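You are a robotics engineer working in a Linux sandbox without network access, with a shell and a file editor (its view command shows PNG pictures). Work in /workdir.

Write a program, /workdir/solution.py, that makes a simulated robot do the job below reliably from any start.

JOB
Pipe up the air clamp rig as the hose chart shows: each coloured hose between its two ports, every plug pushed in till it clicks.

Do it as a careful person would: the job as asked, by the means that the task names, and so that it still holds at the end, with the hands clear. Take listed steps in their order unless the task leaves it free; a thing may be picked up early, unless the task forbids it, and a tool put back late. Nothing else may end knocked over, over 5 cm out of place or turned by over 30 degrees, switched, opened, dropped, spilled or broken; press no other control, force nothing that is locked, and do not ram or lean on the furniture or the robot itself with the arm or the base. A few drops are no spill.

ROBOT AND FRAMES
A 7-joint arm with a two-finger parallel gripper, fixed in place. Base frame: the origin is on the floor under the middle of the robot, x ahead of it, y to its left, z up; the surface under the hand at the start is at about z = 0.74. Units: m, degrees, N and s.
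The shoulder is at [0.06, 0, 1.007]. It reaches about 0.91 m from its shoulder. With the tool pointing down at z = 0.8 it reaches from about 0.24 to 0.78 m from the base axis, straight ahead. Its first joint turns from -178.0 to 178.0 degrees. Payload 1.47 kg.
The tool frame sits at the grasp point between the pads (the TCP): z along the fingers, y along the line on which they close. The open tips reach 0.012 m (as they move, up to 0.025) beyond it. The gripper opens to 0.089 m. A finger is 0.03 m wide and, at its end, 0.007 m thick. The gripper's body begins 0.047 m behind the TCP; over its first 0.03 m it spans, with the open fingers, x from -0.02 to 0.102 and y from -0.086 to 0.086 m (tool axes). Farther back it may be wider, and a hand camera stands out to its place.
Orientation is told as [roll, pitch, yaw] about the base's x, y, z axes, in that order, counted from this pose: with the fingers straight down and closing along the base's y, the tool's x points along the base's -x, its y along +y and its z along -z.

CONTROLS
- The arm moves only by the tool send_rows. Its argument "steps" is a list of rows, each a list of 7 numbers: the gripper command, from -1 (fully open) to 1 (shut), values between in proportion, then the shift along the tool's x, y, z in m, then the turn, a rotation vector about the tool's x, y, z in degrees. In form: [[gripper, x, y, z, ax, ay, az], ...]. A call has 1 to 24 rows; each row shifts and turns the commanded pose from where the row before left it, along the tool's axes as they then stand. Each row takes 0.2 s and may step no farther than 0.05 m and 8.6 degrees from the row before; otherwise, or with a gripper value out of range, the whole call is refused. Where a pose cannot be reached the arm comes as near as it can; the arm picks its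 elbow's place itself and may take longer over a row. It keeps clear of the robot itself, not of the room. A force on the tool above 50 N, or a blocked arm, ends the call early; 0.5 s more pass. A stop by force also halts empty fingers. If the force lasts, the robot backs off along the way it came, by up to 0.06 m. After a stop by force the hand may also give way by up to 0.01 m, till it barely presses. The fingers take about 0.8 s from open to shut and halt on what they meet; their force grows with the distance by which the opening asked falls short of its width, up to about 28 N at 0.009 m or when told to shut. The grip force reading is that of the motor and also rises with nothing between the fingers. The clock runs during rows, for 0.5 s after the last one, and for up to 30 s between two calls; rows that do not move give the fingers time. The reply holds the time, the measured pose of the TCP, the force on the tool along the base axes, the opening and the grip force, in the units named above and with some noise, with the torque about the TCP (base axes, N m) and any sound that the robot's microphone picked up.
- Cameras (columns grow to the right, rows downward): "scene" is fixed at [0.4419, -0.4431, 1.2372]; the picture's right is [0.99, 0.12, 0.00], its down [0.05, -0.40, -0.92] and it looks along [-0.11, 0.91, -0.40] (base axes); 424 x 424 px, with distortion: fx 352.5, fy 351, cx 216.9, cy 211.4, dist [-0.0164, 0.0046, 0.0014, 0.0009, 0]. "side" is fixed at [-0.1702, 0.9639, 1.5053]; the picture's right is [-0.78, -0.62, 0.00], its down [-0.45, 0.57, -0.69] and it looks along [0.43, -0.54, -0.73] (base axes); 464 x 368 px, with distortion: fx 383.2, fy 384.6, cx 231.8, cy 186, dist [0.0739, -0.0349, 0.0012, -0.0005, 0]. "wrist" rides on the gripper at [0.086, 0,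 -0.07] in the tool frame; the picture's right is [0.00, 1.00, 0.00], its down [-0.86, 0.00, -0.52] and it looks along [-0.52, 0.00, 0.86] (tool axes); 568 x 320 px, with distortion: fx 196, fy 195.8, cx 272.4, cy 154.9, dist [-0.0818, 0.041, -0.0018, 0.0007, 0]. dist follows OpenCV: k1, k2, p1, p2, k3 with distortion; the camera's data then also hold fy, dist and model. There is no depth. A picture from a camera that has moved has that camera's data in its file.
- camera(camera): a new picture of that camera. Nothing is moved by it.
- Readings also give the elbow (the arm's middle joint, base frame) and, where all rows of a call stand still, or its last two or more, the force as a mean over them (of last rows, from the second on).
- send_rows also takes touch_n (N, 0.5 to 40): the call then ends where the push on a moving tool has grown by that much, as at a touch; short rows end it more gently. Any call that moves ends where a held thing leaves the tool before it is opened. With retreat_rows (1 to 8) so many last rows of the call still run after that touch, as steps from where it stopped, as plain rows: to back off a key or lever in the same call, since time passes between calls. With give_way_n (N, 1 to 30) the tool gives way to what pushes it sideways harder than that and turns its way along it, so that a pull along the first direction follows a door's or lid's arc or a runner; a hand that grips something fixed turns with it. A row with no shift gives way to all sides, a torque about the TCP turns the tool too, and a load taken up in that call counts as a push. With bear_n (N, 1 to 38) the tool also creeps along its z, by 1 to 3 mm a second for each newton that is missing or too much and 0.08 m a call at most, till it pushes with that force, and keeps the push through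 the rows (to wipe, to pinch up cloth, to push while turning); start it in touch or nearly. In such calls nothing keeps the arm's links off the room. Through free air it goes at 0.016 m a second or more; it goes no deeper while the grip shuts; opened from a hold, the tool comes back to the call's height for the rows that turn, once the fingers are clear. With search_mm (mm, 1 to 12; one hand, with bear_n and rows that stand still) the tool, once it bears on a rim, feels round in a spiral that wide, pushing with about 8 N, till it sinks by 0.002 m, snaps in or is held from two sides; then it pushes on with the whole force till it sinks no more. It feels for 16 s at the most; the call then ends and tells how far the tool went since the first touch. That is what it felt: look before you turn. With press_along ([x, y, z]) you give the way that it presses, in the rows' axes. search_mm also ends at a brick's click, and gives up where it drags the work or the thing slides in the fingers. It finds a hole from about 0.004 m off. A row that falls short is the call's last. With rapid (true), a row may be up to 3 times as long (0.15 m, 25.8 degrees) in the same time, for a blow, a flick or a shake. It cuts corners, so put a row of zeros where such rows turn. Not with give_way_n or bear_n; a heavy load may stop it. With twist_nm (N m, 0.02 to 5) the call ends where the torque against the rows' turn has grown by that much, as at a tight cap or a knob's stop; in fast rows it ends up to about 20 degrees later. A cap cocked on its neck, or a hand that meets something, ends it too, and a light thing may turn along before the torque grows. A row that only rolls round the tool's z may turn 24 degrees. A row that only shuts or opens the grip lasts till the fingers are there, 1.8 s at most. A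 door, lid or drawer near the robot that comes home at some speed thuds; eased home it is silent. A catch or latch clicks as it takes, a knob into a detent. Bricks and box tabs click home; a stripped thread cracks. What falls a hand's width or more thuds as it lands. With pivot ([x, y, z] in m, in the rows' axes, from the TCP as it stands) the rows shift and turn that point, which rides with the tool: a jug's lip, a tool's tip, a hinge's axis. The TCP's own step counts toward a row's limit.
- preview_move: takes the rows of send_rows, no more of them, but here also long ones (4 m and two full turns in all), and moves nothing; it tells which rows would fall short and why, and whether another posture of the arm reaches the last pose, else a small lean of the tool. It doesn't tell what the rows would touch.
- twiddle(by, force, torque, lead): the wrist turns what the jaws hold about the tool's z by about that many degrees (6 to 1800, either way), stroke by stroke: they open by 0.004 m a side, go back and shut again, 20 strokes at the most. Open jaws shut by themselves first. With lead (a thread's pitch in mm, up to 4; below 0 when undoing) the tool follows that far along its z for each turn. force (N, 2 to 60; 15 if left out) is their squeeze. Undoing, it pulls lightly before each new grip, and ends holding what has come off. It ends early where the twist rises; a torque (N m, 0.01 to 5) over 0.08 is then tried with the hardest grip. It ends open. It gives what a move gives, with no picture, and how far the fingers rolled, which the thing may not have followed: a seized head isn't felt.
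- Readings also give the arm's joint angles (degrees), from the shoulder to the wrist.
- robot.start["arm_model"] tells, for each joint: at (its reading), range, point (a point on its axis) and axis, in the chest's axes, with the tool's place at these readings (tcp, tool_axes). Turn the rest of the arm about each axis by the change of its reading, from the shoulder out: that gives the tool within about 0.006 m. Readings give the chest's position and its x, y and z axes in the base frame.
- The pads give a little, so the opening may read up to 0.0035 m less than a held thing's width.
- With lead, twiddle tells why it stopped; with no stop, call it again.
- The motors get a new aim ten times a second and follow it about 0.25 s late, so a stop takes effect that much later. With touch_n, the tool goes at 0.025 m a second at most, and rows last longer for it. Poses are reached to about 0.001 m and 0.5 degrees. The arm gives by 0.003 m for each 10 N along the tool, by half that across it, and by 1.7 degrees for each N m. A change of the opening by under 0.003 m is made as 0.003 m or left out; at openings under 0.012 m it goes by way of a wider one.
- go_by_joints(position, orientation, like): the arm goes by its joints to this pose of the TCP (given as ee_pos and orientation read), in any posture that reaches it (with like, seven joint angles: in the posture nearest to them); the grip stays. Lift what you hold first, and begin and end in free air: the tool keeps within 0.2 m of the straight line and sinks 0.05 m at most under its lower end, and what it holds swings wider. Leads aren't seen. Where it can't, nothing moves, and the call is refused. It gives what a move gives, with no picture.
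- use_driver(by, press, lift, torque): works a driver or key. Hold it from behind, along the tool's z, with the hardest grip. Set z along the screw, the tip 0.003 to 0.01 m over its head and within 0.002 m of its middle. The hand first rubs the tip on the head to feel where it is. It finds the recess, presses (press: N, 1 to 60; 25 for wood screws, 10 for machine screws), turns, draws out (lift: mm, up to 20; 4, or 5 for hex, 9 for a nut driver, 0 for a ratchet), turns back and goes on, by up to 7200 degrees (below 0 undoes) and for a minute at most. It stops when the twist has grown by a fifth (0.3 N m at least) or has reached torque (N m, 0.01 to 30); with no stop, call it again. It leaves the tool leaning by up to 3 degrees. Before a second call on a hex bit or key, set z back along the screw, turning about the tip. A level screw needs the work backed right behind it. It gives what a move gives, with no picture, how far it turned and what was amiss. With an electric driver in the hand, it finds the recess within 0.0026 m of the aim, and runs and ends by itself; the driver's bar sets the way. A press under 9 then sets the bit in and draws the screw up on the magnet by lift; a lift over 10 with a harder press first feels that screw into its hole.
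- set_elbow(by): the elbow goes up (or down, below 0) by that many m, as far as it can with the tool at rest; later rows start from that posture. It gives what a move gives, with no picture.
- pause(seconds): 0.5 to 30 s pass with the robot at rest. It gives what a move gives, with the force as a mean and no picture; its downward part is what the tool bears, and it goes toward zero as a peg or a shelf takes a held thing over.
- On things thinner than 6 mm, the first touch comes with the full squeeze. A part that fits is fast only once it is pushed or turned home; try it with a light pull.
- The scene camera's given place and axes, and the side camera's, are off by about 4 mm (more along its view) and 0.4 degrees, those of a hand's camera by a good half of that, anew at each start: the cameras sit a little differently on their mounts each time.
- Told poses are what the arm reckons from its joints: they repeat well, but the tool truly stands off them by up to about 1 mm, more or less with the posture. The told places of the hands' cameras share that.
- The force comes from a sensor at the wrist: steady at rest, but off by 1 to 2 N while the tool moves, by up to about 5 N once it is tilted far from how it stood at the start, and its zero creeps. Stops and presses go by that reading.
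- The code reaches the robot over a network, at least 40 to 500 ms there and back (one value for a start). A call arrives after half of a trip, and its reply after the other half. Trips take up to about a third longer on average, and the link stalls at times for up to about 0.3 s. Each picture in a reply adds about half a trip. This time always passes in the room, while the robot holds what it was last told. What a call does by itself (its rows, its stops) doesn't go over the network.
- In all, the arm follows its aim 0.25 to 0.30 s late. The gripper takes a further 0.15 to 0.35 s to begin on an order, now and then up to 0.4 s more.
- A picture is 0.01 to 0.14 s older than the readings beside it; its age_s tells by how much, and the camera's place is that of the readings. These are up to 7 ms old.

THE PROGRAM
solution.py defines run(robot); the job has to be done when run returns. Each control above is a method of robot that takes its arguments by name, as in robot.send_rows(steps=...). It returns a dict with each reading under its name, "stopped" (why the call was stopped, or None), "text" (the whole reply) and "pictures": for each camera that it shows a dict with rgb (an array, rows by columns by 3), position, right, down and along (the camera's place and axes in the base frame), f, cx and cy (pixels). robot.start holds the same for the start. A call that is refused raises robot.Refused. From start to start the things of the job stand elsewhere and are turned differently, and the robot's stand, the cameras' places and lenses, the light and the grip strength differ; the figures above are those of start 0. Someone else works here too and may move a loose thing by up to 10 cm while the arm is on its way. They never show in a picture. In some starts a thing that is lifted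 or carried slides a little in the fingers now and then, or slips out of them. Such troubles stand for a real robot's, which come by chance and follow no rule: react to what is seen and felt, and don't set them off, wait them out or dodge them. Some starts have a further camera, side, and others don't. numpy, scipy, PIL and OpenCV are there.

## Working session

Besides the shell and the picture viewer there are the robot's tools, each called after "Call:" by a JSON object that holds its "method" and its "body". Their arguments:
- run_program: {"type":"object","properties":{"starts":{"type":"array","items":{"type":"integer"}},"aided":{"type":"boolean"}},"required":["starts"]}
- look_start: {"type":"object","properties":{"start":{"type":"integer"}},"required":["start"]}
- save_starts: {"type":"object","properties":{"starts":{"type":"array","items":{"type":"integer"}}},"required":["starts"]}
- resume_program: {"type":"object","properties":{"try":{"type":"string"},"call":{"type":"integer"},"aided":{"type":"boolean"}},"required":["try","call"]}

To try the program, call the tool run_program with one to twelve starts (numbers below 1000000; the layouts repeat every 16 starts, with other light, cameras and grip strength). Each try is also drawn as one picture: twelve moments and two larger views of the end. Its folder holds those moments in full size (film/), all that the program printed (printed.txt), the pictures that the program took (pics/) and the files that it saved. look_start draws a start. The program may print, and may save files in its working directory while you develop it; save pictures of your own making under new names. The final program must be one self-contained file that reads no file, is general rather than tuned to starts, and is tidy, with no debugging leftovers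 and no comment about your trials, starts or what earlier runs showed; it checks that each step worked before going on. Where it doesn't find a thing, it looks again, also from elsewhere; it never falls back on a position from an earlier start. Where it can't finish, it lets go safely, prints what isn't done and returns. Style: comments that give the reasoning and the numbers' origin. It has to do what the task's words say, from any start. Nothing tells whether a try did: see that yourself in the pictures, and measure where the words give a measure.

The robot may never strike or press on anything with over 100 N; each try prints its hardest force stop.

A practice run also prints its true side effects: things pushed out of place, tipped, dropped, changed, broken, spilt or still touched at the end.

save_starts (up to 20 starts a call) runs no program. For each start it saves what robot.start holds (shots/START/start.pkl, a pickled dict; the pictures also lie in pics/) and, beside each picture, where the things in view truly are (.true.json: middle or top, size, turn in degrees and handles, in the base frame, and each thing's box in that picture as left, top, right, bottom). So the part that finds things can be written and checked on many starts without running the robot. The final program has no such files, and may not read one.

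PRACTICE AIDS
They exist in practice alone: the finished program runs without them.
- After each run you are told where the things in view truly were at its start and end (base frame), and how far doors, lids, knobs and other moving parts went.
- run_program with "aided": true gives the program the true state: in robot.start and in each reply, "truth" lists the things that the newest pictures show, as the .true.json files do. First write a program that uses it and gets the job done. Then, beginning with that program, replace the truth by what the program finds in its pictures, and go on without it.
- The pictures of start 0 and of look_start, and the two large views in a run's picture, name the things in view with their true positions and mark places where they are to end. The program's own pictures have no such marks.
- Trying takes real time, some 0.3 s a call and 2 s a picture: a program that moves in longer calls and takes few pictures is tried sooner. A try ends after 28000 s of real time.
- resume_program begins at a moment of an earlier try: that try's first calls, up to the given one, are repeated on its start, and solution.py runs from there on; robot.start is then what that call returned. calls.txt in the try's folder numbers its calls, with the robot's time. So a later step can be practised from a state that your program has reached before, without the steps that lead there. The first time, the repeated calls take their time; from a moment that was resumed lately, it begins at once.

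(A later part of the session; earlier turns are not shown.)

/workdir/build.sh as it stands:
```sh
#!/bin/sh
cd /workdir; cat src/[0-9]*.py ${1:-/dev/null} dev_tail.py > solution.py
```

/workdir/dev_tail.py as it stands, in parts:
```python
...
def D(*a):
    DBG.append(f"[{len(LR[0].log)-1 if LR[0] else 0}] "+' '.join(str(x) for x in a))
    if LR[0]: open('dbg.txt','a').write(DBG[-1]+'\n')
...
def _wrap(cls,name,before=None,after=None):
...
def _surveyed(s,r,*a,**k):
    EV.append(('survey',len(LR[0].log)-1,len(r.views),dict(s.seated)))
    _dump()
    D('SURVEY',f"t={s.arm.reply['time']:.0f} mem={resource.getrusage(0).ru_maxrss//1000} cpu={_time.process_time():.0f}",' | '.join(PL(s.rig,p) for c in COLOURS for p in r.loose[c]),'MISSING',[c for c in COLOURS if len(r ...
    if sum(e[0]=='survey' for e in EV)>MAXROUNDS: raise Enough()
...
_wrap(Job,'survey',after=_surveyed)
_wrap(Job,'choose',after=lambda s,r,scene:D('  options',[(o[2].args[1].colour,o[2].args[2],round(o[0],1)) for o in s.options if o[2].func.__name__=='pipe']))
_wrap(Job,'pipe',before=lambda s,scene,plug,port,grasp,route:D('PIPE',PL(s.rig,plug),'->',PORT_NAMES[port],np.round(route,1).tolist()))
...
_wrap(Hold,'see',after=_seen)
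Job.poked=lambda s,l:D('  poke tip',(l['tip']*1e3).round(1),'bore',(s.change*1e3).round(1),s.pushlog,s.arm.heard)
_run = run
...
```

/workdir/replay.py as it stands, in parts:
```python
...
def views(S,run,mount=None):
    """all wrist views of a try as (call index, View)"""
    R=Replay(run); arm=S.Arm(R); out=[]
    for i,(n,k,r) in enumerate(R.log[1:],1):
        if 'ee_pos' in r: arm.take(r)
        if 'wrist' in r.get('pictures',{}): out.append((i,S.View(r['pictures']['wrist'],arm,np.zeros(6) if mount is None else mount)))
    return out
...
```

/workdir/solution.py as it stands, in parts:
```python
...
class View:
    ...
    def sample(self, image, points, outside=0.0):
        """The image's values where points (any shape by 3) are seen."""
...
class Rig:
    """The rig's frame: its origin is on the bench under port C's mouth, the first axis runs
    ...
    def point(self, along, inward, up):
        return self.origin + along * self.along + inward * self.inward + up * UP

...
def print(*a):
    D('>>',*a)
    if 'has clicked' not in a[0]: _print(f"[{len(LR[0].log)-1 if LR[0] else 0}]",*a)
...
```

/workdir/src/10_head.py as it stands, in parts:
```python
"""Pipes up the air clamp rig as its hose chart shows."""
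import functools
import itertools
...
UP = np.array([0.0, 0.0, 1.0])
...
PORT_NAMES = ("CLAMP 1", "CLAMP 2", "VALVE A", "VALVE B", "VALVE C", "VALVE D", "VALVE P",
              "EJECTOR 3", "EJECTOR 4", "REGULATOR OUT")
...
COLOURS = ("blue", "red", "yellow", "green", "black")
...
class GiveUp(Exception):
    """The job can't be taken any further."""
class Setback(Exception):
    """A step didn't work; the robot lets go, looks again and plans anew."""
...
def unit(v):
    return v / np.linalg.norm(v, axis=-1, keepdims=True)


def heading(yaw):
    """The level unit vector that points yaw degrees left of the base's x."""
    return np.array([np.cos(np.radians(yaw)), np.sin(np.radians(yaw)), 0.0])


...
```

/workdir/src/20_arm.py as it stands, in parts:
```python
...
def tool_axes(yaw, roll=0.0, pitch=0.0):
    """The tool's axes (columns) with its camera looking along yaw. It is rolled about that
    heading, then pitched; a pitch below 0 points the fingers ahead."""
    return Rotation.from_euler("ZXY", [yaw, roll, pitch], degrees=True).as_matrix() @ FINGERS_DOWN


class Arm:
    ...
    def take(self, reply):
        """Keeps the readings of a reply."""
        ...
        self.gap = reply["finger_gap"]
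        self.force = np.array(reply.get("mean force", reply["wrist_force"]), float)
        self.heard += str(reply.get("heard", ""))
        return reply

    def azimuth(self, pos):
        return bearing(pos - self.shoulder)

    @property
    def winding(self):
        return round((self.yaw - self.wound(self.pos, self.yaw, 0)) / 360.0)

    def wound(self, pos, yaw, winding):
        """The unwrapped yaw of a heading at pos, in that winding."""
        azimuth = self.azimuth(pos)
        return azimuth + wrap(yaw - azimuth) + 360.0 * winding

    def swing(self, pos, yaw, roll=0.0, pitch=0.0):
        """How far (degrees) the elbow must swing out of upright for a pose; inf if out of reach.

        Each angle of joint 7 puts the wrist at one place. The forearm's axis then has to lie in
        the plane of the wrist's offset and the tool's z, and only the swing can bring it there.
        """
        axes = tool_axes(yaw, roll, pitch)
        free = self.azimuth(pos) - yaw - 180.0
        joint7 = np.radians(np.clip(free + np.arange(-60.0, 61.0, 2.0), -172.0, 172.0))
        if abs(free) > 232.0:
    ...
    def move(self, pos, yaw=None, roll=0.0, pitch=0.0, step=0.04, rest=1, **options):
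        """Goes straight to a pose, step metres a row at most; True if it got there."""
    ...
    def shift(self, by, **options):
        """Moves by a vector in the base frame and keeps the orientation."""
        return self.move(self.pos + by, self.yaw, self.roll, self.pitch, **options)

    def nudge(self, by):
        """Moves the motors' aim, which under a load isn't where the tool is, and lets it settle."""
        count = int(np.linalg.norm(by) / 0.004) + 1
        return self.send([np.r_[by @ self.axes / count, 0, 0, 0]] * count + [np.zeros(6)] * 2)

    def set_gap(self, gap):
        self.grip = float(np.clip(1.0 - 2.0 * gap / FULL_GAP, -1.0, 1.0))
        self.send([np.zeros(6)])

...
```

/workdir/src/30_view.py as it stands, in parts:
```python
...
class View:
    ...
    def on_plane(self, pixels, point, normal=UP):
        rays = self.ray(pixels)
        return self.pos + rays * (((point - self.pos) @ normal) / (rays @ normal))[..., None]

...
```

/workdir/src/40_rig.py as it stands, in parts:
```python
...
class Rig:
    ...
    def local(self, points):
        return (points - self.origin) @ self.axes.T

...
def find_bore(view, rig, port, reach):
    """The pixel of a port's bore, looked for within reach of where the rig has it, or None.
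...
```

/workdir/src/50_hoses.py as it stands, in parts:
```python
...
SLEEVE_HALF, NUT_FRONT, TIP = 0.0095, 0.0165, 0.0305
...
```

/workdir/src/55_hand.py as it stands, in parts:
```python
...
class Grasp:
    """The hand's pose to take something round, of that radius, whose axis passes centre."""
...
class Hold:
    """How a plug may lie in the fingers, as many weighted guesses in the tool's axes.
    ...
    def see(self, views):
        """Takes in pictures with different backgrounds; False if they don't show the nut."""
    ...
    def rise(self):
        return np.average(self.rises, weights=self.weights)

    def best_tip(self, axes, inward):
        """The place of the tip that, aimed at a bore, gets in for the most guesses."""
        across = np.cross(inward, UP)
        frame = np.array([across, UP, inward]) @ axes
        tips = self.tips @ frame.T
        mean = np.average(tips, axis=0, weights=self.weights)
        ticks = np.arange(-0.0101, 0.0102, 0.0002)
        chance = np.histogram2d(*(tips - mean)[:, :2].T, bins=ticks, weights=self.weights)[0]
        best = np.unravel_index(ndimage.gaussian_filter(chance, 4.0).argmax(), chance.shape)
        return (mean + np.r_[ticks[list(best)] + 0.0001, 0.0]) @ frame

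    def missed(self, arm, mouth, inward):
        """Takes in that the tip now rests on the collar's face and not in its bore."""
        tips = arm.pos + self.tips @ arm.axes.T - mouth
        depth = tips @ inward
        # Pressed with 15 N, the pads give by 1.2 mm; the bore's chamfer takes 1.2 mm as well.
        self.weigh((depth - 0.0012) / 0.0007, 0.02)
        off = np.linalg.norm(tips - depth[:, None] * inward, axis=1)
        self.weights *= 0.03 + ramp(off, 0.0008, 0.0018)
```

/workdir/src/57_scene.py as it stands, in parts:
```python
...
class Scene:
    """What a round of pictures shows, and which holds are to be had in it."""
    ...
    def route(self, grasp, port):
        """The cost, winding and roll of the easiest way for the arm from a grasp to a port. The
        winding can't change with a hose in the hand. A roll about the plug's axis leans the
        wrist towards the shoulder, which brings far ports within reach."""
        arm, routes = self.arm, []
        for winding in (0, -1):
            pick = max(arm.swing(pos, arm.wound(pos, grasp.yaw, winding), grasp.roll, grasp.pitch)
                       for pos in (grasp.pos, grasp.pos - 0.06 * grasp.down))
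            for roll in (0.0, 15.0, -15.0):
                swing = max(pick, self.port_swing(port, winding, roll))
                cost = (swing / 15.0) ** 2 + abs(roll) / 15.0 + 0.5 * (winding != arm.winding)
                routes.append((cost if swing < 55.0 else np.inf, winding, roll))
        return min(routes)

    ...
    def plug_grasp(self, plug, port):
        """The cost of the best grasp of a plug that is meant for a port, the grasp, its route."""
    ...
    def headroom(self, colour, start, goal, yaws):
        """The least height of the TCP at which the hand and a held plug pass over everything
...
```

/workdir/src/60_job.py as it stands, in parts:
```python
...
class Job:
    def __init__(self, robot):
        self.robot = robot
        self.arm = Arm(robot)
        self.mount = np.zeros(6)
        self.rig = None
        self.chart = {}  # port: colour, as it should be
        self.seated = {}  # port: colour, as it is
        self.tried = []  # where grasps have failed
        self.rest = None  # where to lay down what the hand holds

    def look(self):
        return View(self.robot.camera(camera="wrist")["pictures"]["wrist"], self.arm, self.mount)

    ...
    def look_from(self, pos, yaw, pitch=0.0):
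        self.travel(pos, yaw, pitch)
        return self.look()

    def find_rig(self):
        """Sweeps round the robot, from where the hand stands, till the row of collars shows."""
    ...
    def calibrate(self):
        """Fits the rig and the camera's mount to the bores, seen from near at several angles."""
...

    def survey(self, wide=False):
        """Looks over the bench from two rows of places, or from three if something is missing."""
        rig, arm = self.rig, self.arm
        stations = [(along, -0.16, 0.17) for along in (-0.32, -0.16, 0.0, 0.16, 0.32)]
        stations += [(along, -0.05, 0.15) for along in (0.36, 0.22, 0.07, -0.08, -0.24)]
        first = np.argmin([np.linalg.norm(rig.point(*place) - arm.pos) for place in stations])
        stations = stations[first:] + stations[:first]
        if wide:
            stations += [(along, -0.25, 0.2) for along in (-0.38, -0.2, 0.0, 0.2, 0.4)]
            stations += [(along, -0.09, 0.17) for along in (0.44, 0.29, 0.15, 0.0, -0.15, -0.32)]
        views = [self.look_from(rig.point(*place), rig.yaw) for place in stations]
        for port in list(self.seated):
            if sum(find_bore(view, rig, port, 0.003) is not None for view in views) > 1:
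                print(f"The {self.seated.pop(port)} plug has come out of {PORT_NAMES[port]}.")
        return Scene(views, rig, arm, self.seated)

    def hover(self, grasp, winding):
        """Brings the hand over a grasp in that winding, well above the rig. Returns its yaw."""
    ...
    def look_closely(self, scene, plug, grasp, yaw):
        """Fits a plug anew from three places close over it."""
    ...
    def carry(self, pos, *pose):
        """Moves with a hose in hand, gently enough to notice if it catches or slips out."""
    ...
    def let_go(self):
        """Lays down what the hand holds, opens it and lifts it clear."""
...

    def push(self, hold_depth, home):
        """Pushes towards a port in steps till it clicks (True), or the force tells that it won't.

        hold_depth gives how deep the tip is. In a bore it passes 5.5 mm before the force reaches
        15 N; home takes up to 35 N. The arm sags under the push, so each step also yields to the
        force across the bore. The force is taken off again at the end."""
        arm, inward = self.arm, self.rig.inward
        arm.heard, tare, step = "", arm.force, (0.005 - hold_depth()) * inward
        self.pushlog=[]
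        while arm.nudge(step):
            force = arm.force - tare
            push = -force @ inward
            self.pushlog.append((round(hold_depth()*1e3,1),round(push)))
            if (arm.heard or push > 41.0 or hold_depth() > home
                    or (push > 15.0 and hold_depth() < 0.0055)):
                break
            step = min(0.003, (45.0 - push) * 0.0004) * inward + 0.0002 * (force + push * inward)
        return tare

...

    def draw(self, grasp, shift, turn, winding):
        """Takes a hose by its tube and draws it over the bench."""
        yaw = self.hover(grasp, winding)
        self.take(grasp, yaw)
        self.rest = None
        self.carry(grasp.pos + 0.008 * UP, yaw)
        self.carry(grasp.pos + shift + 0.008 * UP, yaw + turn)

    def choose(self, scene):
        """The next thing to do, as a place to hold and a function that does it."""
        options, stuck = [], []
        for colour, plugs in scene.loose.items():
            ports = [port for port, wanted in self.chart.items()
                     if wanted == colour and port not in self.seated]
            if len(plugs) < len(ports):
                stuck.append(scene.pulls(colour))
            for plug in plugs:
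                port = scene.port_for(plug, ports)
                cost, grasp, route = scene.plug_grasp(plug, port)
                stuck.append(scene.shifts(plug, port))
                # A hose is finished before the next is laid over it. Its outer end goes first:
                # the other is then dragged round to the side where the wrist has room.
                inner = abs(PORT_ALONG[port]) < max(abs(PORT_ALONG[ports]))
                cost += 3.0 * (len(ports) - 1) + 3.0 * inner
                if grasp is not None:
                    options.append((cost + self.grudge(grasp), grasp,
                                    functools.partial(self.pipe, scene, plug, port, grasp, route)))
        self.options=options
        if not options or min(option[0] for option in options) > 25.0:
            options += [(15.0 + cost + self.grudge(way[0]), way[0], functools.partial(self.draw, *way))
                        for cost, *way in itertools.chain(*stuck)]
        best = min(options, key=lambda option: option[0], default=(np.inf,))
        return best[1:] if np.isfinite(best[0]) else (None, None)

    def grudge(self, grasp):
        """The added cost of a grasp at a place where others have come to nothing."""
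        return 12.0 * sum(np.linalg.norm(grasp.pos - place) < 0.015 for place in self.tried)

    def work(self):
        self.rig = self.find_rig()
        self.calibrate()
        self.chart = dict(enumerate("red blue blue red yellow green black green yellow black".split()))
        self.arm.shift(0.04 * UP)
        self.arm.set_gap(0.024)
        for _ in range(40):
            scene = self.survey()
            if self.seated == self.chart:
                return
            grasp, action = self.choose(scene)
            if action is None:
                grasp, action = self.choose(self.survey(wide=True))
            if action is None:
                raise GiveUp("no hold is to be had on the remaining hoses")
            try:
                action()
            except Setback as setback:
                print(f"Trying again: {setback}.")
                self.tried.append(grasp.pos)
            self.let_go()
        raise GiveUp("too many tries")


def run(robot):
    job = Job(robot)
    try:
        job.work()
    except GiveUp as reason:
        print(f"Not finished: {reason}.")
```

View /workdir/v/a.png

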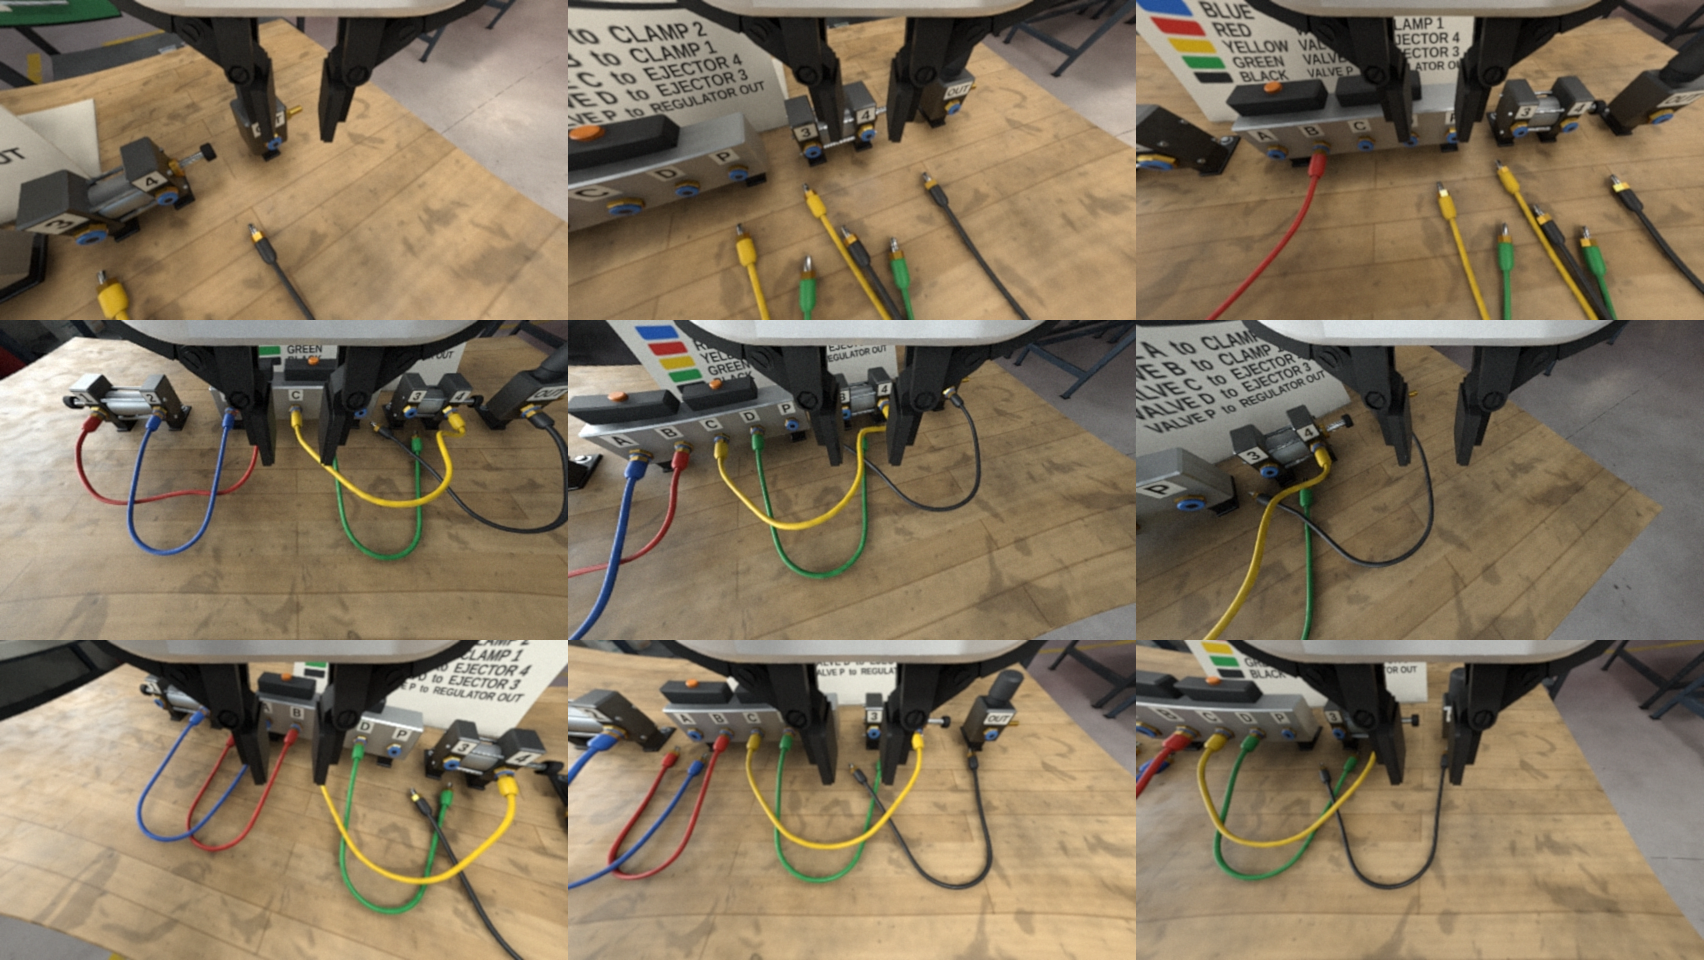

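```bash
cd /workdir && cat > src/45_chart.py <<'E'
# -------------------------------------------------------------------------------- the chart

# How much of red, green and blue each ink takes from the paper's white. Blur changes the
# strength of that, but not the proportions.
INKS = unit(np.array([(0.85, 0.55, 0.1), (0.1, 0.85, 0.85), (0.0, 0.25, 0.85), (0.85, 0.35, 0.7),
                      (1.0, 1.0, 1.0)]))


def read_chart(view, rig):
    """The colour that the chart gives each port, or None if this picture doesn't tell.

    Its diagram draws the ports in a row, as they are on the rig, with a stroke of the hose's
    colour down from each. So lines are laid across the sheet at all heights and slopes, and those
    that cross ten strokes, two of each colour, give a reading."""
    along, up = np.arange(-0.4, 0.45, 0.0015), np.arange(0.0, 0.36, 0.0015)
    sheet = view.sample(np.float32(view.rgb), rig.point(along[:, None], 0.2, up[:, None, None])) + 1
    paper = cv2.morphologyEx(cv2.blur(sheet, (3, 3)), cv2.MORPH_CLOSE, np.ones((11, 11), np.uint8))
    white = paper.min(-1) > 0.65 * np.percentile(paper.min(-1), 97)
    pieces, _ = ndimage.label(ndimage.binary_opening(white, np.ones((15, 15))))
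    on_sheet = pieces == 1 + np.bincount(pieces.ravel(), minlength=2)[1:].argmax()
    ink = (1.0 - sheet / paper) * ndimage.binary_erosion(on_sheet, iterations=2)[..., None]
    readings, cols = collections.Counter(), np.arange(len(along))
    for slope, row in itertools.product(np.arange(-0.2, 0.21, 0.02), range(len(up))):
        rows = np.clip(np.round(row + slope * (cols - cols.mean())), 0, len(up) - 1).astype(int)
        line = ink[rows, cols]
        strokes, count = ndimage.label(line.max(-1) > 0.25)
        if count == len(PORT_NAMES):
            reading = tuple(COLOURS[np.argmax(INKS @ line[part].sum(0))]
                            for part in ndimage.find_objects(strokes))
            readings[reading] += all(reading.count(colour) == 2 for colour in COLOURS)
    view.readings=readings
    (reading, votes), = readings.most_common(1) or [(None, 0)]
    return reading if votes >= max(5, 0.7 * readings.total()) else None


E
sed -i 's/^import functools/import collections\nimport functools/' src/10_head.py; ./build.sh
python - <<'E'
import solution as S, replay, numpy as np, cv2, time
rig=S.Rig(0.4495,0.5053,0.74,45)
for st in (1,2,4,6,7,9,10,14):
    vs=replay.views(S,f'runs/006_start{st}')
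    for i,v in vs[-11:-9]:
        t=time.time(); r=S.read_chart(v,rig); print(st,r is not None,[(''.join(c[0] if c!='black' else 'k' for c in k),n) for k,n in v.readings.most_common(4)],round(time.time()-t,2))
E
```

```text
1 True [('rbbrygkgyk', 18), ('kkkkkkkkkk', 0), ('rrrkkkkkkk', 0), ('kbbryyykkk', 0)] 0.37
1 True [('rbbrygkgyk', 32), ('rbbryggkyk', 1), ('kkkkkkkkkk', 0), ('rbryykyykk', 0)] 0.35
2 True [('rbbrygkgyk', 17), ('rbbryggkyk', 1), ('kkkkkkkkkk', 0), ('bkkkkkkkkk', 0)] 0.36
2 True [('rbbrygkgyk', 17), ('rbbrykggyk', 2), ('kkkkkkkkkk', 0), ('rbbryyykyk', 0)] 0.34
4 True [('rbbrygkgyk', 17), ('kkkkkkkkkk', 0), ('bkkkkkkkkk', 0), ('kkbbryykyk', 0)] 0.34
4 True [('rbbrygkgyk', 20), ('kkkkkkkkkk', 0), ('kkbrygkyyk', 0), ('kkkryggkyk', 0)] 0.38
6 True [('rbbrygkgyk', 9), ('kkkkkkkkkk', 0), ('rkkkkkkkkk', 0), ('bkkkkkkkkk', 0)] 0.38
6 True [('rbbrygkgyk', 18), ('kkkkkkkkkk', 0), ('rrrrrkkkkk', 0), ('rbbryyyyyk', 0)] 0.37
7 True [('rbbrygkgyk', 16), ('kkkkkkkkkk', 0), ('rkkkkkkkkk', 0), ('rrkkkkkkkk', 0)] 0.37
7 False [('kkkkkkkkkk', 0), ('rrkkkkkkkk', 0), ('kbbrykkkkk', 0), ('kkkbbryykk', 0)] 0.36
9 True [('rbbrygkgyk', 23), ('kkkkkkkkkk', 0), ('rkkkkkkkkk', 0), ('rrkkkkkkkk', 0)] 0.35
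9 True [('rbbrygkgyk', 27), ('kkkkkkkkkk', 0), ('rrrkkkkkkk', 0), ('kkkkrygkyk', 0)] 0.34
10 False [('rbbrygkgyk', 2), ('kkkkkkkkyk', 0), ('kkkkkkkkkk', 0), ('kkkrygggyk', 0)] 0.37
10 False [('kkkkkkkkkk', 0), ('rbbrykyyyk', 0), ('kbrygkggyk', 0), ('kkbrygggyk', 0)] 0.35
14 False [('rkkkkkkkkk', 0), ('kkkkkkkkkk', 0), ('bkkkkkkkkk', 0), ('kkkkkkkgyk', 0)] 0.33
14 False [('rbbrygkgyk', 3), ('kkkkkkkkkk', 0), ('kkkkyggkyk', 0), ('kkkkygkgyk', 0)] 0.35
```

```bash
cd /workdir && python - <<'E'
s=open('src/60_job.py').read()
a=s.index("    def push(self, hold_depth, home):"); b=s.index("    def draw(self, grasp")
s=s[:a]+'''    def push(self, tare, first, enough):
        """Pushes towards a port in steps till it clicks, the force is 41 N or enough(force) says
        so. The arm gives by 0.4 mm a newton and sags, so each step also yields to the force
        across the bore. Returns the tool's pose at the end, and then takes the force off."""
        arm, inward = self.arm, self.rig.inward
        arm.heard, step = "", first * inward
        self.pushlog=[]
        while arm.nudge(step):
            force = arm.force - tare
            push = -force @ inward
            self.pushlog.append((round(float(self.rig.local(arm.pos)[1])*1e3,1),round(push)))
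            if arm.clicked or push > 41.0 or enough(push):
                break
            step = min(0.003, (45.0 - push) * 0.0004) * inward + 0.0002 * (force + push * inward)
        pose = arm.pos, arm.axes
        arm.nudge(0.00035 * (arm.force - tare) @ inward * inward)
        return pose

    def bring(self, scene, plug, hold, port, yaw, roll):
        """Carries the held plug in front of its port and measures there how it lies in the
        fingers. Returns the place of the port's mouth."""
        rig, arm, mouth = self.rig, self.arm, self.rig.ports[port]
        pose = (yaw, roll, hold.pitch)
        # A tip that lies under the rig has to come out backwards before it can rise.
        under = rig.local(plug.pos + TIP * plug.axis)[1] + 0.006
        if under > 0.0:
            back = min(under / max(plug.axis @ rig.inward, 0.5), 0.06) * heading(plug.yaw)
            self.carry(arm.pos - back + 0.003 * UP, arm.yaw, arm.roll, arm.pitch)
        # From one of these places to the next, what lies behind the tip moves by some 12 pixels.
        places = [hold.aim(mouth - back * rig.inward + up * UP, pose, rig.inward)
                  for back, up in ((0.07, 0.006), (0.043, 0.0), (0.024, 0.0))]
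        height = max(places[0][2], scene.headroom(plug.colour, arm.pos, places[0], (arm.yaw, yaw)))
        self.carry(np.r_[arm.pos[:2], height], arm.yaw, arm.roll, arm.pitch)
        self.carry(np.r_[places[0][:2], height], *pose)
        views = []
        for place in places:
            self.carry(place, *pose)
            views.append(self.look())
        if not hold.see(views):
            raise Setback("the nut doesn't show between the fingers")
        if hold.rise > hold.pitch + 6.0:
            raise Setback("the plug has pivoted in the fingers")
        # Seen from here, the bore also corrects the arm's own error. Its height rests as much
        # on the camera's mount as on that, so half of the change is taken.
        bore = find_bore(views[-1], rig, port, 0.004)
        if bore is None:
            return mouth
        return mouth + (views[-1].on_plane(bore, mouth, rig.inward) - mouth) * [1.0, 1.0, 0.5]

    def plug_in(self, hold, mouth, yaw, roll):
        """Feels the held plug into the bore before it and pushes it on; True if it clicks.

        In a bore the tip is 7 mm deep before the force is 15 N, and home at 14 mm. At 19 mm the
        fingers would meet the collar, so the plug has then slid back in them."""
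        arm, inward = self.arm, self.rig.inward
        pose = (yaw, roll, hold.pitch)

        def depth():
            return (arm.pos + arm.axes @ tip - mouth) @ inward

        for _ in range(8):
            self.carry(hold.aim(mouth - 0.005 * inward, pose, inward), *pose)
            tip, tare = hold.best_tip(arm.axes, inward), arm.force
            pressed = self.push(tare, 0.01, lambda force: (
                depth() > 0.019 or (force > 15.0 and depth() < 0.0055)))
            self.poked(locals())
            if arm.clicked:
                return True
            # A light pull tells for sure: a stem in its bore holds on.
            arm.nudge(-0.003 * inward)
            if (arm.force - tare) @ inward > 3.0:
                self.push(tare, 0.003, lambda force: depth() > 0.019)
                self.poked(locals())
                return arm.clicked
            hold.missed(*pressed, mouth, inward)
            arm.nudge(-0.003 * inward)
        raise Setback("the plug doesn't find the bore")

    def poked(self,l): pass

    def pipe(self, scene, plug, port, grasp, route):
        """Takes one plug to its port."""
        arm = self.arm
        plug = self.look_closely(scene, plug, grasp, self.hover(grasp, route[1]))
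        _, grasp, route = scene.plug_grasp(plug, port)
        if grasp is None or route[1] != arm.winding:
            raise Setback(f"the {plug.colour} plug can't be taken as planned")
        _, winding, roll = route
        self.take(grasp, arm.wound(grasp.pos, grasp.yaw, winding))
        hold, yaw = Hold(plug, arm), arm.wound(self.rig.ports[port], self.rig.yaw, winding)
        mouth = self.bring(scene, plug, hold, port, yaw, roll)
        self.filled[port] = plug.colour
        clicked = self.plug_in(hold, mouth, yaw, roll)
        self.rest = None
        self.note(port, clicked)

    def press_home(self, scene, port):
        """Pushes on a plug that is in its bore but hasn't clicked. The fingers close loosely
        round the tube and bear on the sleeve's back, so that nothing can slide."""
        rig, arm = self.rig, self.arm
        _, winding, roll = scene.route(None, port)
        # Home, the sleeve's taper ends 32 mm before the mouth; out by 14 mm, it is still clear
        # of pads that are 30 mm wide.
        grasp = Grasp(rig, rig.ports[port] - 0.063 * rig.inward - 0.004 * UP, 0.004, rig.yaw,
                      0.011, roll)
        pose = (self.hover(grasp, winding), roll)
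        arm.set_gap(grasp.gap)
        arm.move(grasp.pos - 0.06 * grasp.down, *pose)
        if not arm.move(grasp.pos, *pose, touch_n=5):
            raise Setback(f"something is in the way at {PORT_NAMES[port]}")
        arm.set_gap(grasp.width)
        self.push(arm.force, 0.003, lambda force: rig.local(arm.pos)[1] > -0.03)
        self.poked(locals())
        self.note(port, arm.clicked)

    def note(self, port, clicked):
        if not clicked:
            raise Setback(f"no click at {PORT_NAMES[port]}")
        self.clicked.add(port)
        print(f"The {self.chart[port]} hose has clicked into {PORT_NAMES[port]}.")

'''+s[b:]
s=s.replace('''        self.seated = {}  # port: colour, as it is
''','''        self.filled = {}  # port: colour, where a plug is in the bore
        self.clicked = set()  # those of them that are home
''')
s=s.replace('''        for port in list(self.seated):
            if sum(find_bore(view, rig, port, 0.003) is not None for view in views) > 1:
                print(f"The {self.seated.pop(port)} plug has come out of {PORT_NAMES[port]}.")
        return Scene(views, rig, arm, self.seated)''','''        for port in list(self.filled):
            if sum(find_bore(view, rig, port, 0.003) is not None for view in views) > 1:
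                print(f"The {self.filled.pop(port)} plug is not in {PORT_NAMES[port]}.")
                self.clicked.discard(port)
        return Scene(views, rig, arm, self.filled)''')
s=s.replace("port not in self.seated]","port not in self.filled]")
s=s.replace('''    def survey(self, wide=False):''','''    def find_chart(self):
        """Reads the chart behind the rig, from more places till two readings agree."""
        rig, readings = self.rig, []
        for along, inward, up in ((0.0, 0.0, 0.3), (0.06, 0.03, 0.3), (-0.07, 0.0, 0.28),
                                  (0.13, 0.0, 0.3), (0.03, -0.06, 0.28), (-0.14, 0.02, 0.31),
                                  (0.2, 0.02, 0.31), (0.0, 0.05, 0.32)):
            reading = read_chart(self.look_from(rig.point(along, inward, up), rig.yaw, -42.0), rig)
            if reading is not None and reading in readings:
                return dict(enumerate(reading))
            readings.append(reading)
        raise GiveUp("the chart can't be read")

    def survey(self, wide=False):''')
a=s.index("    def work(self):")
s=s[:a]+'''    def work(self):
        self.rig = self.find_rig()
        self.calibrate()
        self.arm.shift(0.1 * UP)
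        self.chart = self.find_chart()
        self.arm.set_gap(0.024)
        for _ in range(45):
            scene = self.survey()
            if len(self.clicked) == len(self.chart):
                return
            place, action = self.choose(scene)
            if action is None:
                place, action = self.choose(self.survey(wide=True))
            if action is None:
                raise GiveUp("no hold is to be had on the remaining hoses")
            try:
                action()
            except Setback as setback:
                print(f"Trying again: {setback}.")
                self.tried.append(place)
            self.let_go()
        raise GiveUp("too many tries")


def run(robot):
    job = Job(robot)
    try:
        job.work()
        print("All hoses are piped up as the chart shows.")
    except (GiveUp, robot.Refused) as reason:
        missing = [name for port, name in enumerate(PORT_NAMES) if port not in job.clicked]
        print(f"Not finished: {reason}. Still to be plugged: {', '.join(missing)}.")
        if job.arm.grip > 0.8:
            job.let_go()
    job.arm.shift(0.08 * UP)
'''
s=s.replace('''        options, stuck = [], []
''','''        options = [(self.grudge(self.rig.ports[port]), self.rig.ports[port],
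                    functools.partial(self.press_home, scene, port))
                   for port in self.filled if port not in self.clicked]
        stuck = []
''')
s=s.replace('''                if grasp is not None:
                    options.append((cost + self.grudge(grasp), grasp,''','''                if grasp is not None:
                    options.append((cost + self.grudge(grasp.pos), grasp.pos,''')
s=s.replace('''            options += [(15.0 + cost + self.grudge(way[0]), way[0], functools.partial(self.draw, *way))
                        for cost, *way in itertools.chain(*stuck)]''','''            options += [(15.0 + cost + self.grudge(grasp.pos), grasp.pos,
                         functools.partial(self.draw, grasp, *way))
                        for cost, grasp, *way in itertools.chain(*stuck)]''')
s=s.replace('''    def grudge(self, grasp):''','''    def grudge(self, pos):''').replace("np.linalg.norm(grasp.pos - place) < 0.015","np.linalg.norm(pos - place) < 0.015")
s=s.replace('''                cost += 3.0 * (len(ports) - 1) + 3.0 * inner
''','''                cost += 3.0 * (len(ports) - 1) + 3.0 * inner
''')
open('src/60_job.py','w').write(s)

s=open('src/20_arm.py').read()
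s=s.replace('''    def azimuth(self, pos):''','''    @property
    def clicked(self):
        return "snap" in self.heard or "click" in self.heard

    def azimuth(self, pos):''')
open('src/20_arm.py','w').write(s)

s=open('src/55_hand.py').read()
s=s.replace('''    def best_tip(self''','''    @property
    def pitch(self):
        """The hand's pitch that levels the plug. Beyond 6 degrees it would lean on the rig."""
        return float(np.clip(self.rise, -28.0, 6.0))

    def aim(self, target, pose, inward):
        """The place of the TCP that, in a pose (yaw, roll, pitch), puts the tip at a target."""
        axes = tool_axes(*pose)
        return target - axes @ self.best_tip(axes, inward)

    def best_tip(self''')
s=s.replace('''    def missed(self, arm, mouth, inward):
        """Takes in that the tip now rests on the collar's face and not in its bore."""
        tips = arm.pos + self.tips @ arm.axes.T - mouth''','''    def missed(self, pos, axes, mouth, inward):
        """Takes in that, in this pose, the tip rested on the collar's face and not in its bore."""
        tips = pos + self.tips @ axes.T - mouth''')
open('src/55_hand.py','w').write(s)

s=open('src/57_scene.py').read()
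s=s.replace('''            pick = max(arm.swing(pos, arm.wound(pos, grasp.yaw, winding), grasp.roll, grasp.pitch)
                       for pos in (grasp.pos, grasp.pos - 0.06 * grasp.down))''','''            pick = 0.0 if grasp is None else max(
                arm.swing(pos, arm.wound(pos, grasp.yaw, winding), grasp.roll, grasp.pitch)
                for pos in (grasp.pos, grasp.pos - 0.06 * grasp.down))''')
open('src/57_scene.py','w').write(s)

s=open('dev_tail.py').read()
s=s.replace("dict(s.seated)","dict(s.filled)")
s=s.replace("Job.poked=lambda s,l:D('  poke tip',(l['tip']*1e3).round(1),'bore',(s.change*1e3).round(1),s.pushlog,s.arm.heard)",
"""def _poked(s,l):
    if 'tip' not in l: return D('  press',s.pushlog,s.arm.heard)
    off=((s.arm.axes@l['tip'])@s.rig.inward-s.rig.local(l['mouth'])[1])*1e3
    D('  poke tip',(l['tip']*1e3).round(1),'pitch %.1f'%l['pose'][2],' '.join(f'{d+off:.1f}@{f}' for d,f in s.pushlog),s.arm.heard)
Job.poked=_poked
_wrap(Job,'bring',after=lambda s,r,sc,pl,h,port,*a:D('  bore',(s.rig.axes@(r-s.rig.ports[port])*1e3).round(1)))
_rc=read_chart
def read_chart(v,rig):
    r=_rc(v,rig); D('chart',[(''.join(c[0] if c!='black' else 'k' for c in k),n) for k,n in v.readings.most_common(3) if n]); return r""")
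s=s.replace("round(o[0],1))","round(float(o[0]),1))")
open('dev_tail.py','w').write(s)
E
./build.sh; python -c "import solution"
```

```text
(no output)
```

Call:
{"method": "run_program", "body": {"starts": [1,4], "aided": true}}

```text
start 1: the program ran to its end; ended at 2844 s after 1860 calls; force stops 0; side effects: none; picture: runs/012_start1/film.png
truly, at the start (base frame, m): blue air hose middle [0.098, 0.618, 0.744]; blue hose plug middle [0.168, 0.724, 0.747], turned -55.0 degrees; blue hose plug middle [0.221, 0.649, 0.747], turned -55.0 degrees; red air hose middle [0.251, 0.294, 0.745]; red hose plug middle [0.228, 0.42, 0.747], turned -10.0 degrees; red hose plug middle [0.321, 0.4, 0.748], turned -12.0 degrees; yellow air hose middle [0.333, 0.407, 0.744]; yellow hose plug middle [0.363, 0.531, 0.747], turned -35.0 degrees; yellow hose plug middle [0.439, 0.478, 0.747], turned -35.0 degrees; green air hose middle [0.427, 0.323, 0.744]; green hose plug middle [0.519, 0.412, 0.747], turned -67.0 degrees; green hose plug middle [0.554, 0.327, 0.747], turned -67.0 degrees; black air hose middle [0.404, 0.137, 0.744]; black hose plug middle [0.509, 0.208, 0.747], turned -77.0 degrees; black hose plug middle [0.53, 0.119, 0.747], turned -77.0 degrees
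truly, at the end (base frame, m): blue air hose middle [0.25, 0.529, 0.764]; blue hose plug middle [0.291, 0.651, 0.785], turned -45.0 degrees; blue hose plug middle [0.372, 0.57, 0.785], turned -45.0 degrees; red air hose middle [0.244, 0.554, 0.773]; red hose plug middle [0.224, 0.718, 0.785], turned -43.0 degrees; red hose plug middle [0.407, 0.535, 0.785], turned -45.0 degrees; yellow air hose middle [0.456, 0.339, 0.77]; yellow hose plug middle [0.443, 0.499, 0.785], turned -43.0 degrees; yellow hose plug middle [0.615, 0.326, 0.785], turned -47.0 degrees; green air hose middle [0.441, 0.338, 0.763]; green hose plug middle [0.478, 0.463, 0.785], turned -45.0 degrees; green hose plug middle [0.57, 0.372, 0.785], turned -46.0 degrees; black air hose middle [0.535, 0.263, 0.773]; black hose plug middle [0.513, 0.428, 0.785], turned -43.0 degrees; black hose plug middle [0.7, 0.241, 0.785], turned -47.0 degrees; hose chart middle [0.578, 0.651, 0.873], turned -51.0 degrees
[236] Trying again: the nut doesn't show between the fingers.
[379] Trying again: the hose has caught on something.
[481] Trying again: the nut doesn't show between the fingers.
[577] Trying again: the hose has caught on something.
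draw draw draw [766] Trying again: the hose has caught on something.
[805] Trying again: the hose has caught on something.
draw [881] Trying again: the hose has caught on something.
[923] Trying again: the hose has caught on something.
draw draw draw [1067] Trying again: the hose has caught on something.
[1108] Trying again: the hose has caught on something.
draw draw [1215] Trying again: the hose has caught on something.
[1254] Trying again: the hose has caught on something.
draw draw draw [1394] Trying again: the hose has caught on something.
[1432] Trying again: the hose slipped out.
draw draw draw [1568] Trying again: the hose has caught on something.
draw draw [1674] Trying again: the hose has caught on something.
[1713] Trying again: the hose has caught on something.
[1805] Trying again: something is under the fingers.
[1859] Not finished: too many tries. Still to be plugged: .
clicks 10 pokes 10 real 2426

start 4: the program ran to its end; ended at 1255 s after 825 calls; force stops 0; side effects: none; picture: runs/012_start4/film.png
truly, at the start (base frame, m): blue air hose middle [0.252, 0.534, 0.744]; blue hose plug middle [0.23, 0.659, 0.747], turned -11.0 degrees; blue hose plug middle [0.32, 0.641, 0.747], turned -11.0 degrees; red air hose middle [0.183, 0.384, 0.744]; red hose plug middle [0.222, 0.504, 0.748], turned -39.0 degrees; red hose plug middle [0.294, 0.447, 0.747], turned -39.0 degrees; yellow air hose middle [0.394, 0.283, 0.744]; yellow hose plug middle [0.441, 0.402, 0.747], turned -42.0 degrees; yellow hose plug middle [0.508, 0.339, 0.747], turned -43.0 degrees; green air hose middle [0.37, 0.32, 0.746]; green hose plug middle [0.406, 0.441, 0.747], turned -38.0 degrees; green hose plug middle [0.479, 0.386, 0.747], turned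 -39.0 degrees; black air hose middle [0.569, 0.121, 0.744]; black hose plug middle [0.546, 0.245, 0.747], turned -11.0 degrees; black hose plug middle [0.636, 0.229, 0.747], turned -11.0 degrees
truly, at the end (base frame, m): blue air hose middle [0.25, 0.529, 0.764]; blue hose plug middle [0.291, 0.651, 0.785], turned -45.0 degrees; blue hose plug middle [0.372, 0.57, 0.785], turned -45.0 degrees; red air hose middle [0.278, 0.43, 0.756]; red hose plug middle [0.152, 0.524, 0.748], turned 30.0 degrees; red hose plug middle [0.407, 0.534, 0.785], turned -44.0 degrees; yellow air hose middle [0.456, 0.34, 0.766]; yellow hose plug middle [0.443, 0.499, 0.785], turned -43.0 degrees; yellow hose plug middle [0.615, 0.326, 0.785], turned -47.0 degrees; green air hose middle [0.436, 0.348, 0.763]; green hose plug middle [0.478, 0.464, 0.785], turned -45.0 degrees; green hose plug middle [0.57, 0.372, 0.785], turned -46.0 degrees; black air hose middle [0.536, 0.265, 0.772]; black hose plug middle [0.513, 0.428, 0.785], turned -44.0 degrees; black hose plug middle [0.7, 0.241, 0.785], turned -46.0 degrees; hose chart middle [0.565, 0.673, 0.873], turned -48.0 degrees
draw draw draw [499] Trying again: the fingers shut to 0.0 mm.
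draw draw draw [643] Trying again: the fingers shut to 0.0 mm.
draw draw [824] Not finished: no hold is to be had on the remaining hoses. Still to be plugged: CLAMP 1.
clicks 9 pokes 10 real 1042
```

```bash
cd /workdir && cat > dg.py <<'E'
import sys,re
run=sys.argv[1]; a=int(sys.argv[2]) if len(sys.argv)>2 else 0; b=int(sys.argv[3]) if len(sys.argv)>3 else 99999; pat=sys.argv[4] if len(sys.argv)>4 else '.'
for l in open(run+'/dbg.txt'):
    m=re.match(r'\[(\d+)\]',l)
    if (not m or a<=int(m[1])<=b) and re.search(pat,l): print(re.sub(r' +',' ',l.rstrip().replace("'","").replace(', ',',').replace('Trying again: ','!! '))[:260])
E
python dg.py runs/012_start4 0 9999 'chart|hold|poke|>>|PIPE|DRAW'
```

```text
[22] chart [(rbbrygkgyk,23)]
[25] chart [(rbbrygkgyk,28)]
[47] PIPE yellow [160,-85,7] y2 r1 -> EJECTOR 4 [0.5,-1.0,0.0]
[68] hold True [-5.3 0. 18.1] rise 1.0 len 8.5 TRUE [-5.8 0.7 19.2] 0
[77] poke tip [-35.8 0. 17.6] pitch 1.0 2.7@6 5.7@6 6.7@10 7.6@14 8.3@20 9.1@26 13.2@21 snap
[77] >> The yellow hose has clicked into EJECTOR 4.
[100] PIPE yellow [70,-86,7] y29 r-1 -> VALVE C [1.0,-1.0,15.0]
[120] hold True [-6.3 0.1 18.2] rise 2.8 len 9.5 TRUE [-6.4 0.1 18.6] 2
[128] poke tip [-36.8 0. 16.9] pitch 2.8 2.9@6 4.0@9 6.8@10 8.0@15 8.6@20 13.2@17 snap
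[128] >> The yellow hose has clicked into VALVE C.
[153] PIPE green [102,-49,7] y12 r-1 -> EJECTOR 3 [0.0,-1.0,0.0]
[173] hold True [-5.8 0. 18.4] rise 1.5 len 10.0 TRUE [-6.1 0.2 19.8] 4
[185] poke tip [-36.3 0. 17.6] pitch 1.5 2.0@5 3.2@10 6.3@10 7.0@15 7.6@20 8.7@25 9.1@29 10.2@34 11.1@37 16.7@28 snap
[185] >> The green hose has clicked into EJECTOR 3.
[208] PIPE black [333,-71,8] y34 r-0 -> REGULATOR OUT [0.0,-1.0,0.0]
[228] hold True [-5.5 0.2 17.9] rise -2.1 len 8.0 TRUE [-6.2 1. 19.2] -1
[237] poke tip [-36. 0.2 19. ] pitch -2.1 2.2@4 3.6@8 6.7@8 7.2@12 8.3@18 8.9@22 13.5@18 snap
[237] >> The black hose has clicked into REGULATOR OUT.
[263] PIPE blue [-258,-53,7] y34 r-0 -> CLAMP 2 [2.4,0.0,0.0]
[284] hold True [-4.6 0.1 18.4] rise 1.5 len 9.0 TRUE [-4.8 0.5 18.5] 0
[294] poke tip [-35. 0.1 17.6] pitch 1.5 -0.5@13 6.3@7 7.0@9 7.7@14 8.2@19 8.8@25 9.5@28 13.5@23 snap
[294] >> The blue hose has clicked into CLAMP 2.
[320] PIPE red [-67,-160,7] y10 r-1 -> VALVE B [0.0,0.0,0.0]
[339] hold True [-5.3 0.2 18.2] rise 1.4 len 8.5 TRUE [-6.2 0.5 18.8] 0
[343] poke tip [-35.7 0.2 17.5] pitch 1.4 -0.1@13 0.2@20
[354] poke tip [-36.6 0.2 18.5] pitch 1.4 3.3@4 4.6@8 7.6@8 8.7@12 9.4@18 10.3@23 13.8@19 snap
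[354] >> The red hose has clicked into VALVE B.
[378] DRAW [259,-137,26] y35 ro0 p0 gap18 bite2.4 [ 21. -28. 0.] 0 -1
[410] DRAW [266,-155,26] y46 ro0 p0 gap18 bite2.4 [ 26. -23. 0.] 0 -1
[442] PIPE black [247,-145,8] y54 r-0 -> VALVE P [0.3,-1.0,0.0]
[461] hold True [-5.4 0.3 17. ] rise -0.9 len 8.5 TRUE [-5.9 0.5 18. ] 0
[470] poke tip [-35.9 0.3 17.5] pitch -0.9 2.8@7 3.6@11 6.9@11 7.6@16 8.0@20 9.0@26 13.1@21 snap
[470] >> The black hose has clicked into VALVE P.
[494] DRAW [-99,-92,122] y34 ro0 p0 gap18 bite9.0 [ 20. -57. 0.] 0 -1
[499] >> !! the fingers shut to 0.0 mm.
[524] DRAW [88,-187,26] y35 ro0 p0 gap18 bite2.4 [ 13. -89. 0.] 0 -1
[554] PIPE green [81,-125,7] y31 r-0 -> VALVE D [1.0,-1.0,15.0]
[573] hold True [-5.1 -0. 21. ] rise 0.8 len 9.0 TRUE [-5.4 0.9 21.3] 0
[582] poke tip [-35.6 -0. 20.5] pitch 0.8 2.7@6 3.8@10 7.1@10 7.8@15 8.6@20 9.6@24 14.0@19 snap
[582] >> The green hose has clicked into VALVE D.
[607] DRAW [-122,-206,26] y57 ro0 p0 gap18 bite2.4 [ 70. -57. 0.] 0 -1
[638] DRAW [-89,-113,124] y28 ro0 p0 gap18 bite9.0 [ 16. -58. 0.] 0 -1
[643] >> !! the fingers shut to 0.0 mm.
[668] DRAW [-154,-57,26] y29 ro0 p0 gap18 bite2.4 [ 17. -31. 0.] -29 0
[701] PIPE blue [-136,-29,7] y-0 r0 -> VALVE A [0.0,0.0,0.0]
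[721] hold True [-5.5 0.1 18.9] rise -0.4 len 8.0 TRUE [-4.8 1. 19.4] 0
[729] poke tip [-35.9 0.1 19.1] pitch -0.4 3.4@4 6.7@4 7.7@8 8.8@13 9.7@17 13.8@13 snap
[729] >> The blue hose has clicked into VALVE A.
[752] DRAW [-106,-260,26] y-81 ro0 p0 gap18 bite5.4 [34. 7. 0.] -45 0
[824] >> Not finished: no hold is to be had on the remaining hoses. Still to be plugged: CLAMP 1.
```

```bash
cd /workdir && python dg.py runs/012_start1 0 930 'chart|hold|poke|>>|PIPE|DRAW'
```

```text
[23] chart [(rbbrygkgyk,26),(rbbryggkyk,2)]
[26] chart [(rbbrygkgyk,27)]
[51] PIPE yellow [15,-37,7] y10 r-0 -> EJECTOR 4 [0.6,-1.0,0.0]
[73] hold True [-6.2 -0. 18.3] rise -0.4 len 8.5 TRUE [-7.3 0.6 18.2] 1
[82] poke tip [-36.7 -0. 18.6] pitch -0.4 2.7@5 3.8@9 6.9@9 7.6@14 8.6@19 9.7@23 13.4@18 snap
[82] >> The yellow hose has clicked into EJECTOR 4.
[106] PIPE yellow [2,-71,7] y37 r-2 -> VALVE C [1.0,-1.0,15.0]
[126] hold True [-5.3 -0.3 17.8] rise 3.4 len 10.0 TRUE [-6.4 0.2 16.9] 3
[136] poke tip [-35.7 -0.3 16. ] pitch 3.4 2.8@7 4.0@11 6.5@10 7.3@17 8.0@21 9.0@25 9.7@31 13.5@26 snap
[136] >> The yellow hose has clicked into VALVE C.
[161] PIPE black [325,-224,8] y-32 r0 -> REGULATOR OUT [0.4,-1.0,0.0]
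[181] hold True [-6.3 -0. 18.4] rise -1.1 len 8.0 TRUE [-7. 0.3 17.2] 0
[189] poke tip [-36.8 -0. 18.9] pitch -1.1 3.4@4 6.1@6 7.4@9 8.3@13 8.9@17 12.7@19 snap
[189] >> The black hose has clicked into REGULATOR OUT.
[215] PIPE blue [-353,-52,7] y-12 r2 -> CLAMP 2 [0.5,0.0,0.0]
[236] hold False [-3.5 0. 22.2] rise -8.8 len None TRUE [-5. 0.2 20.5] -10
[236] >> !! the nut doesnt show between the fingers.
[261] PIPE blue [-221,-47,7] y-16 r0 -> VALVE A [0.0,0.0,0.0]
[280] hold True [-4.5 0.1 18.9] rise -0.6 len 8.5 TRUE [-5. 0.4 18. ] 0
[289] poke tip [-35. 0.1 19.2] pitch -0.6 2.9@7 6.0@6 7.0@10 7.7@15 8.5@20 9.3@24 13.2@20 snap
[289] >> The blue hose has clicked into VALVE A.
[312] PIPE blue [-265,-93,7] y39 r-1 -> CLAMP 2 [2.3,0.0,0.0]
[331] hold True [-6. 0.2 18.2] rise -0.3 len 8.5 TRUE [-6.1 0.4 16.6] 0
[340] poke tip [-36.5 0.2 18.3] pitch -0.3 3.2@4 4.6@8 7.3@7 8.2@12 8.9@17 9.9@21 14.1@17 snap
[340] >> The blue hose has clicked into CLAMP 2.
[366] PIPE red [-91,-223,7] y45 r-1 -> CLAMP 1 [2.1,0.0,15.0]
[379] >> !! the hose has caught on something.
[405] PIPE green [117,-19,7] y-8 r0 -> VALVE D [0.2,0.0,0.0]
[425] hold True [-10.1 0.1 18.1] rise -0.3 len 8.0 TRUE [-10.7 0.3 18. ] 1
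[433] poke tip [-40.6 0.1 18.3] pitch -0.3 3.8@6 6.0@5 6.8@9 7.9@14 8.9@20 12.6@15 snap
[433] >> The green hose has clicked into VALVE D.
[459] PIPE green [204,-32,8] y-14 r-1 -> EJECTOR 3 [0.9,-1.0,0.0]
[481] hold False [-10.4 0. 22.9] rise -7.3 len None TRUE [-11.6 0.3 21.6] -10
[481] >> !! the nut doesnt show between the fingers.
[507] PIPE green [205,-32,7] y-19 r1 -> EJECTOR 3 [1.2,-1.0,0.0]
[528] hold True [-4.8 0. 22.2] rise -9.4 len 5.5 TRUE [-5.3 0.1 20.9] -10
[537] poke tip [-34.9 0. 27.1] pitch -9.4 3.0@5 4.1@9 7.1@9 7.8@14 8.7@19 9.3@22 13.3@20 snap
[537] >> The green hose has clicked into EJECTOR 3.
[561] PIPE red [-87,-218,7] y51 r-3 -> CLAMP 1 [4.1,0.0,15.0]
[577] >> !! the hose has caught on something.
[603] DRAW [248,-148,26] y37 ro0 p0 gap18 bite2.4 [ 21. -28. 0.] 0 -1
[635] DRAW [257,-165,26] y52 ro0 p0 gap18 bite2.4 [ 28. -21. 0.] 0 -1
[667] PIPE black [242,-159,8] y58 r-4 -> VALVE P [0.3,-1.0,0.0]
[686] hold True [-5.1 0. 18.1] rise -0.7 len 8.5 TRUE [-5.7 0.9 17.7] -1
[694] poke tip [-35.6 0. 18.5] pitch -0.7 3.3@5 6.6@5 7.7@9 8.4@14 9.4@18 13.4@16 snap
[694] >> The black hose has clicked into VALVE P.
[719] DRAW [-59,-235,26] y46 ro0 p0 gap18 bite2.4 [33. 13. 0.] -45 -1
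[751] PIPE red [-45,-192,8] y35 r-1 -> CLAMP 1 [2.2,0.0,15.0]
[766] >> !! the hose has caught on something.
[792] PIPE red [-45,-190,7] y36 r-2 -> CLAMP 1 [1.8,0.0,15.0]
[805] >> !! the hose has caught on something.
[831] DRAW [-18,-220,26] y34 ro0 p0 gap18 bite2.4 [ 32. -15. 0.] -34 -1
[866] PIPE red [-17,-176,7] y34 r-2 -> CLAMP 1 [2.7,0.0,15.0]
[881] >> !! the hose has caught on something.
[910] PIPE red [-14,-174,7] y31 r-2 -> CLAMP 1 [1.8,0.0,15.0]
[923] >> !! the hose has caught on something.
```

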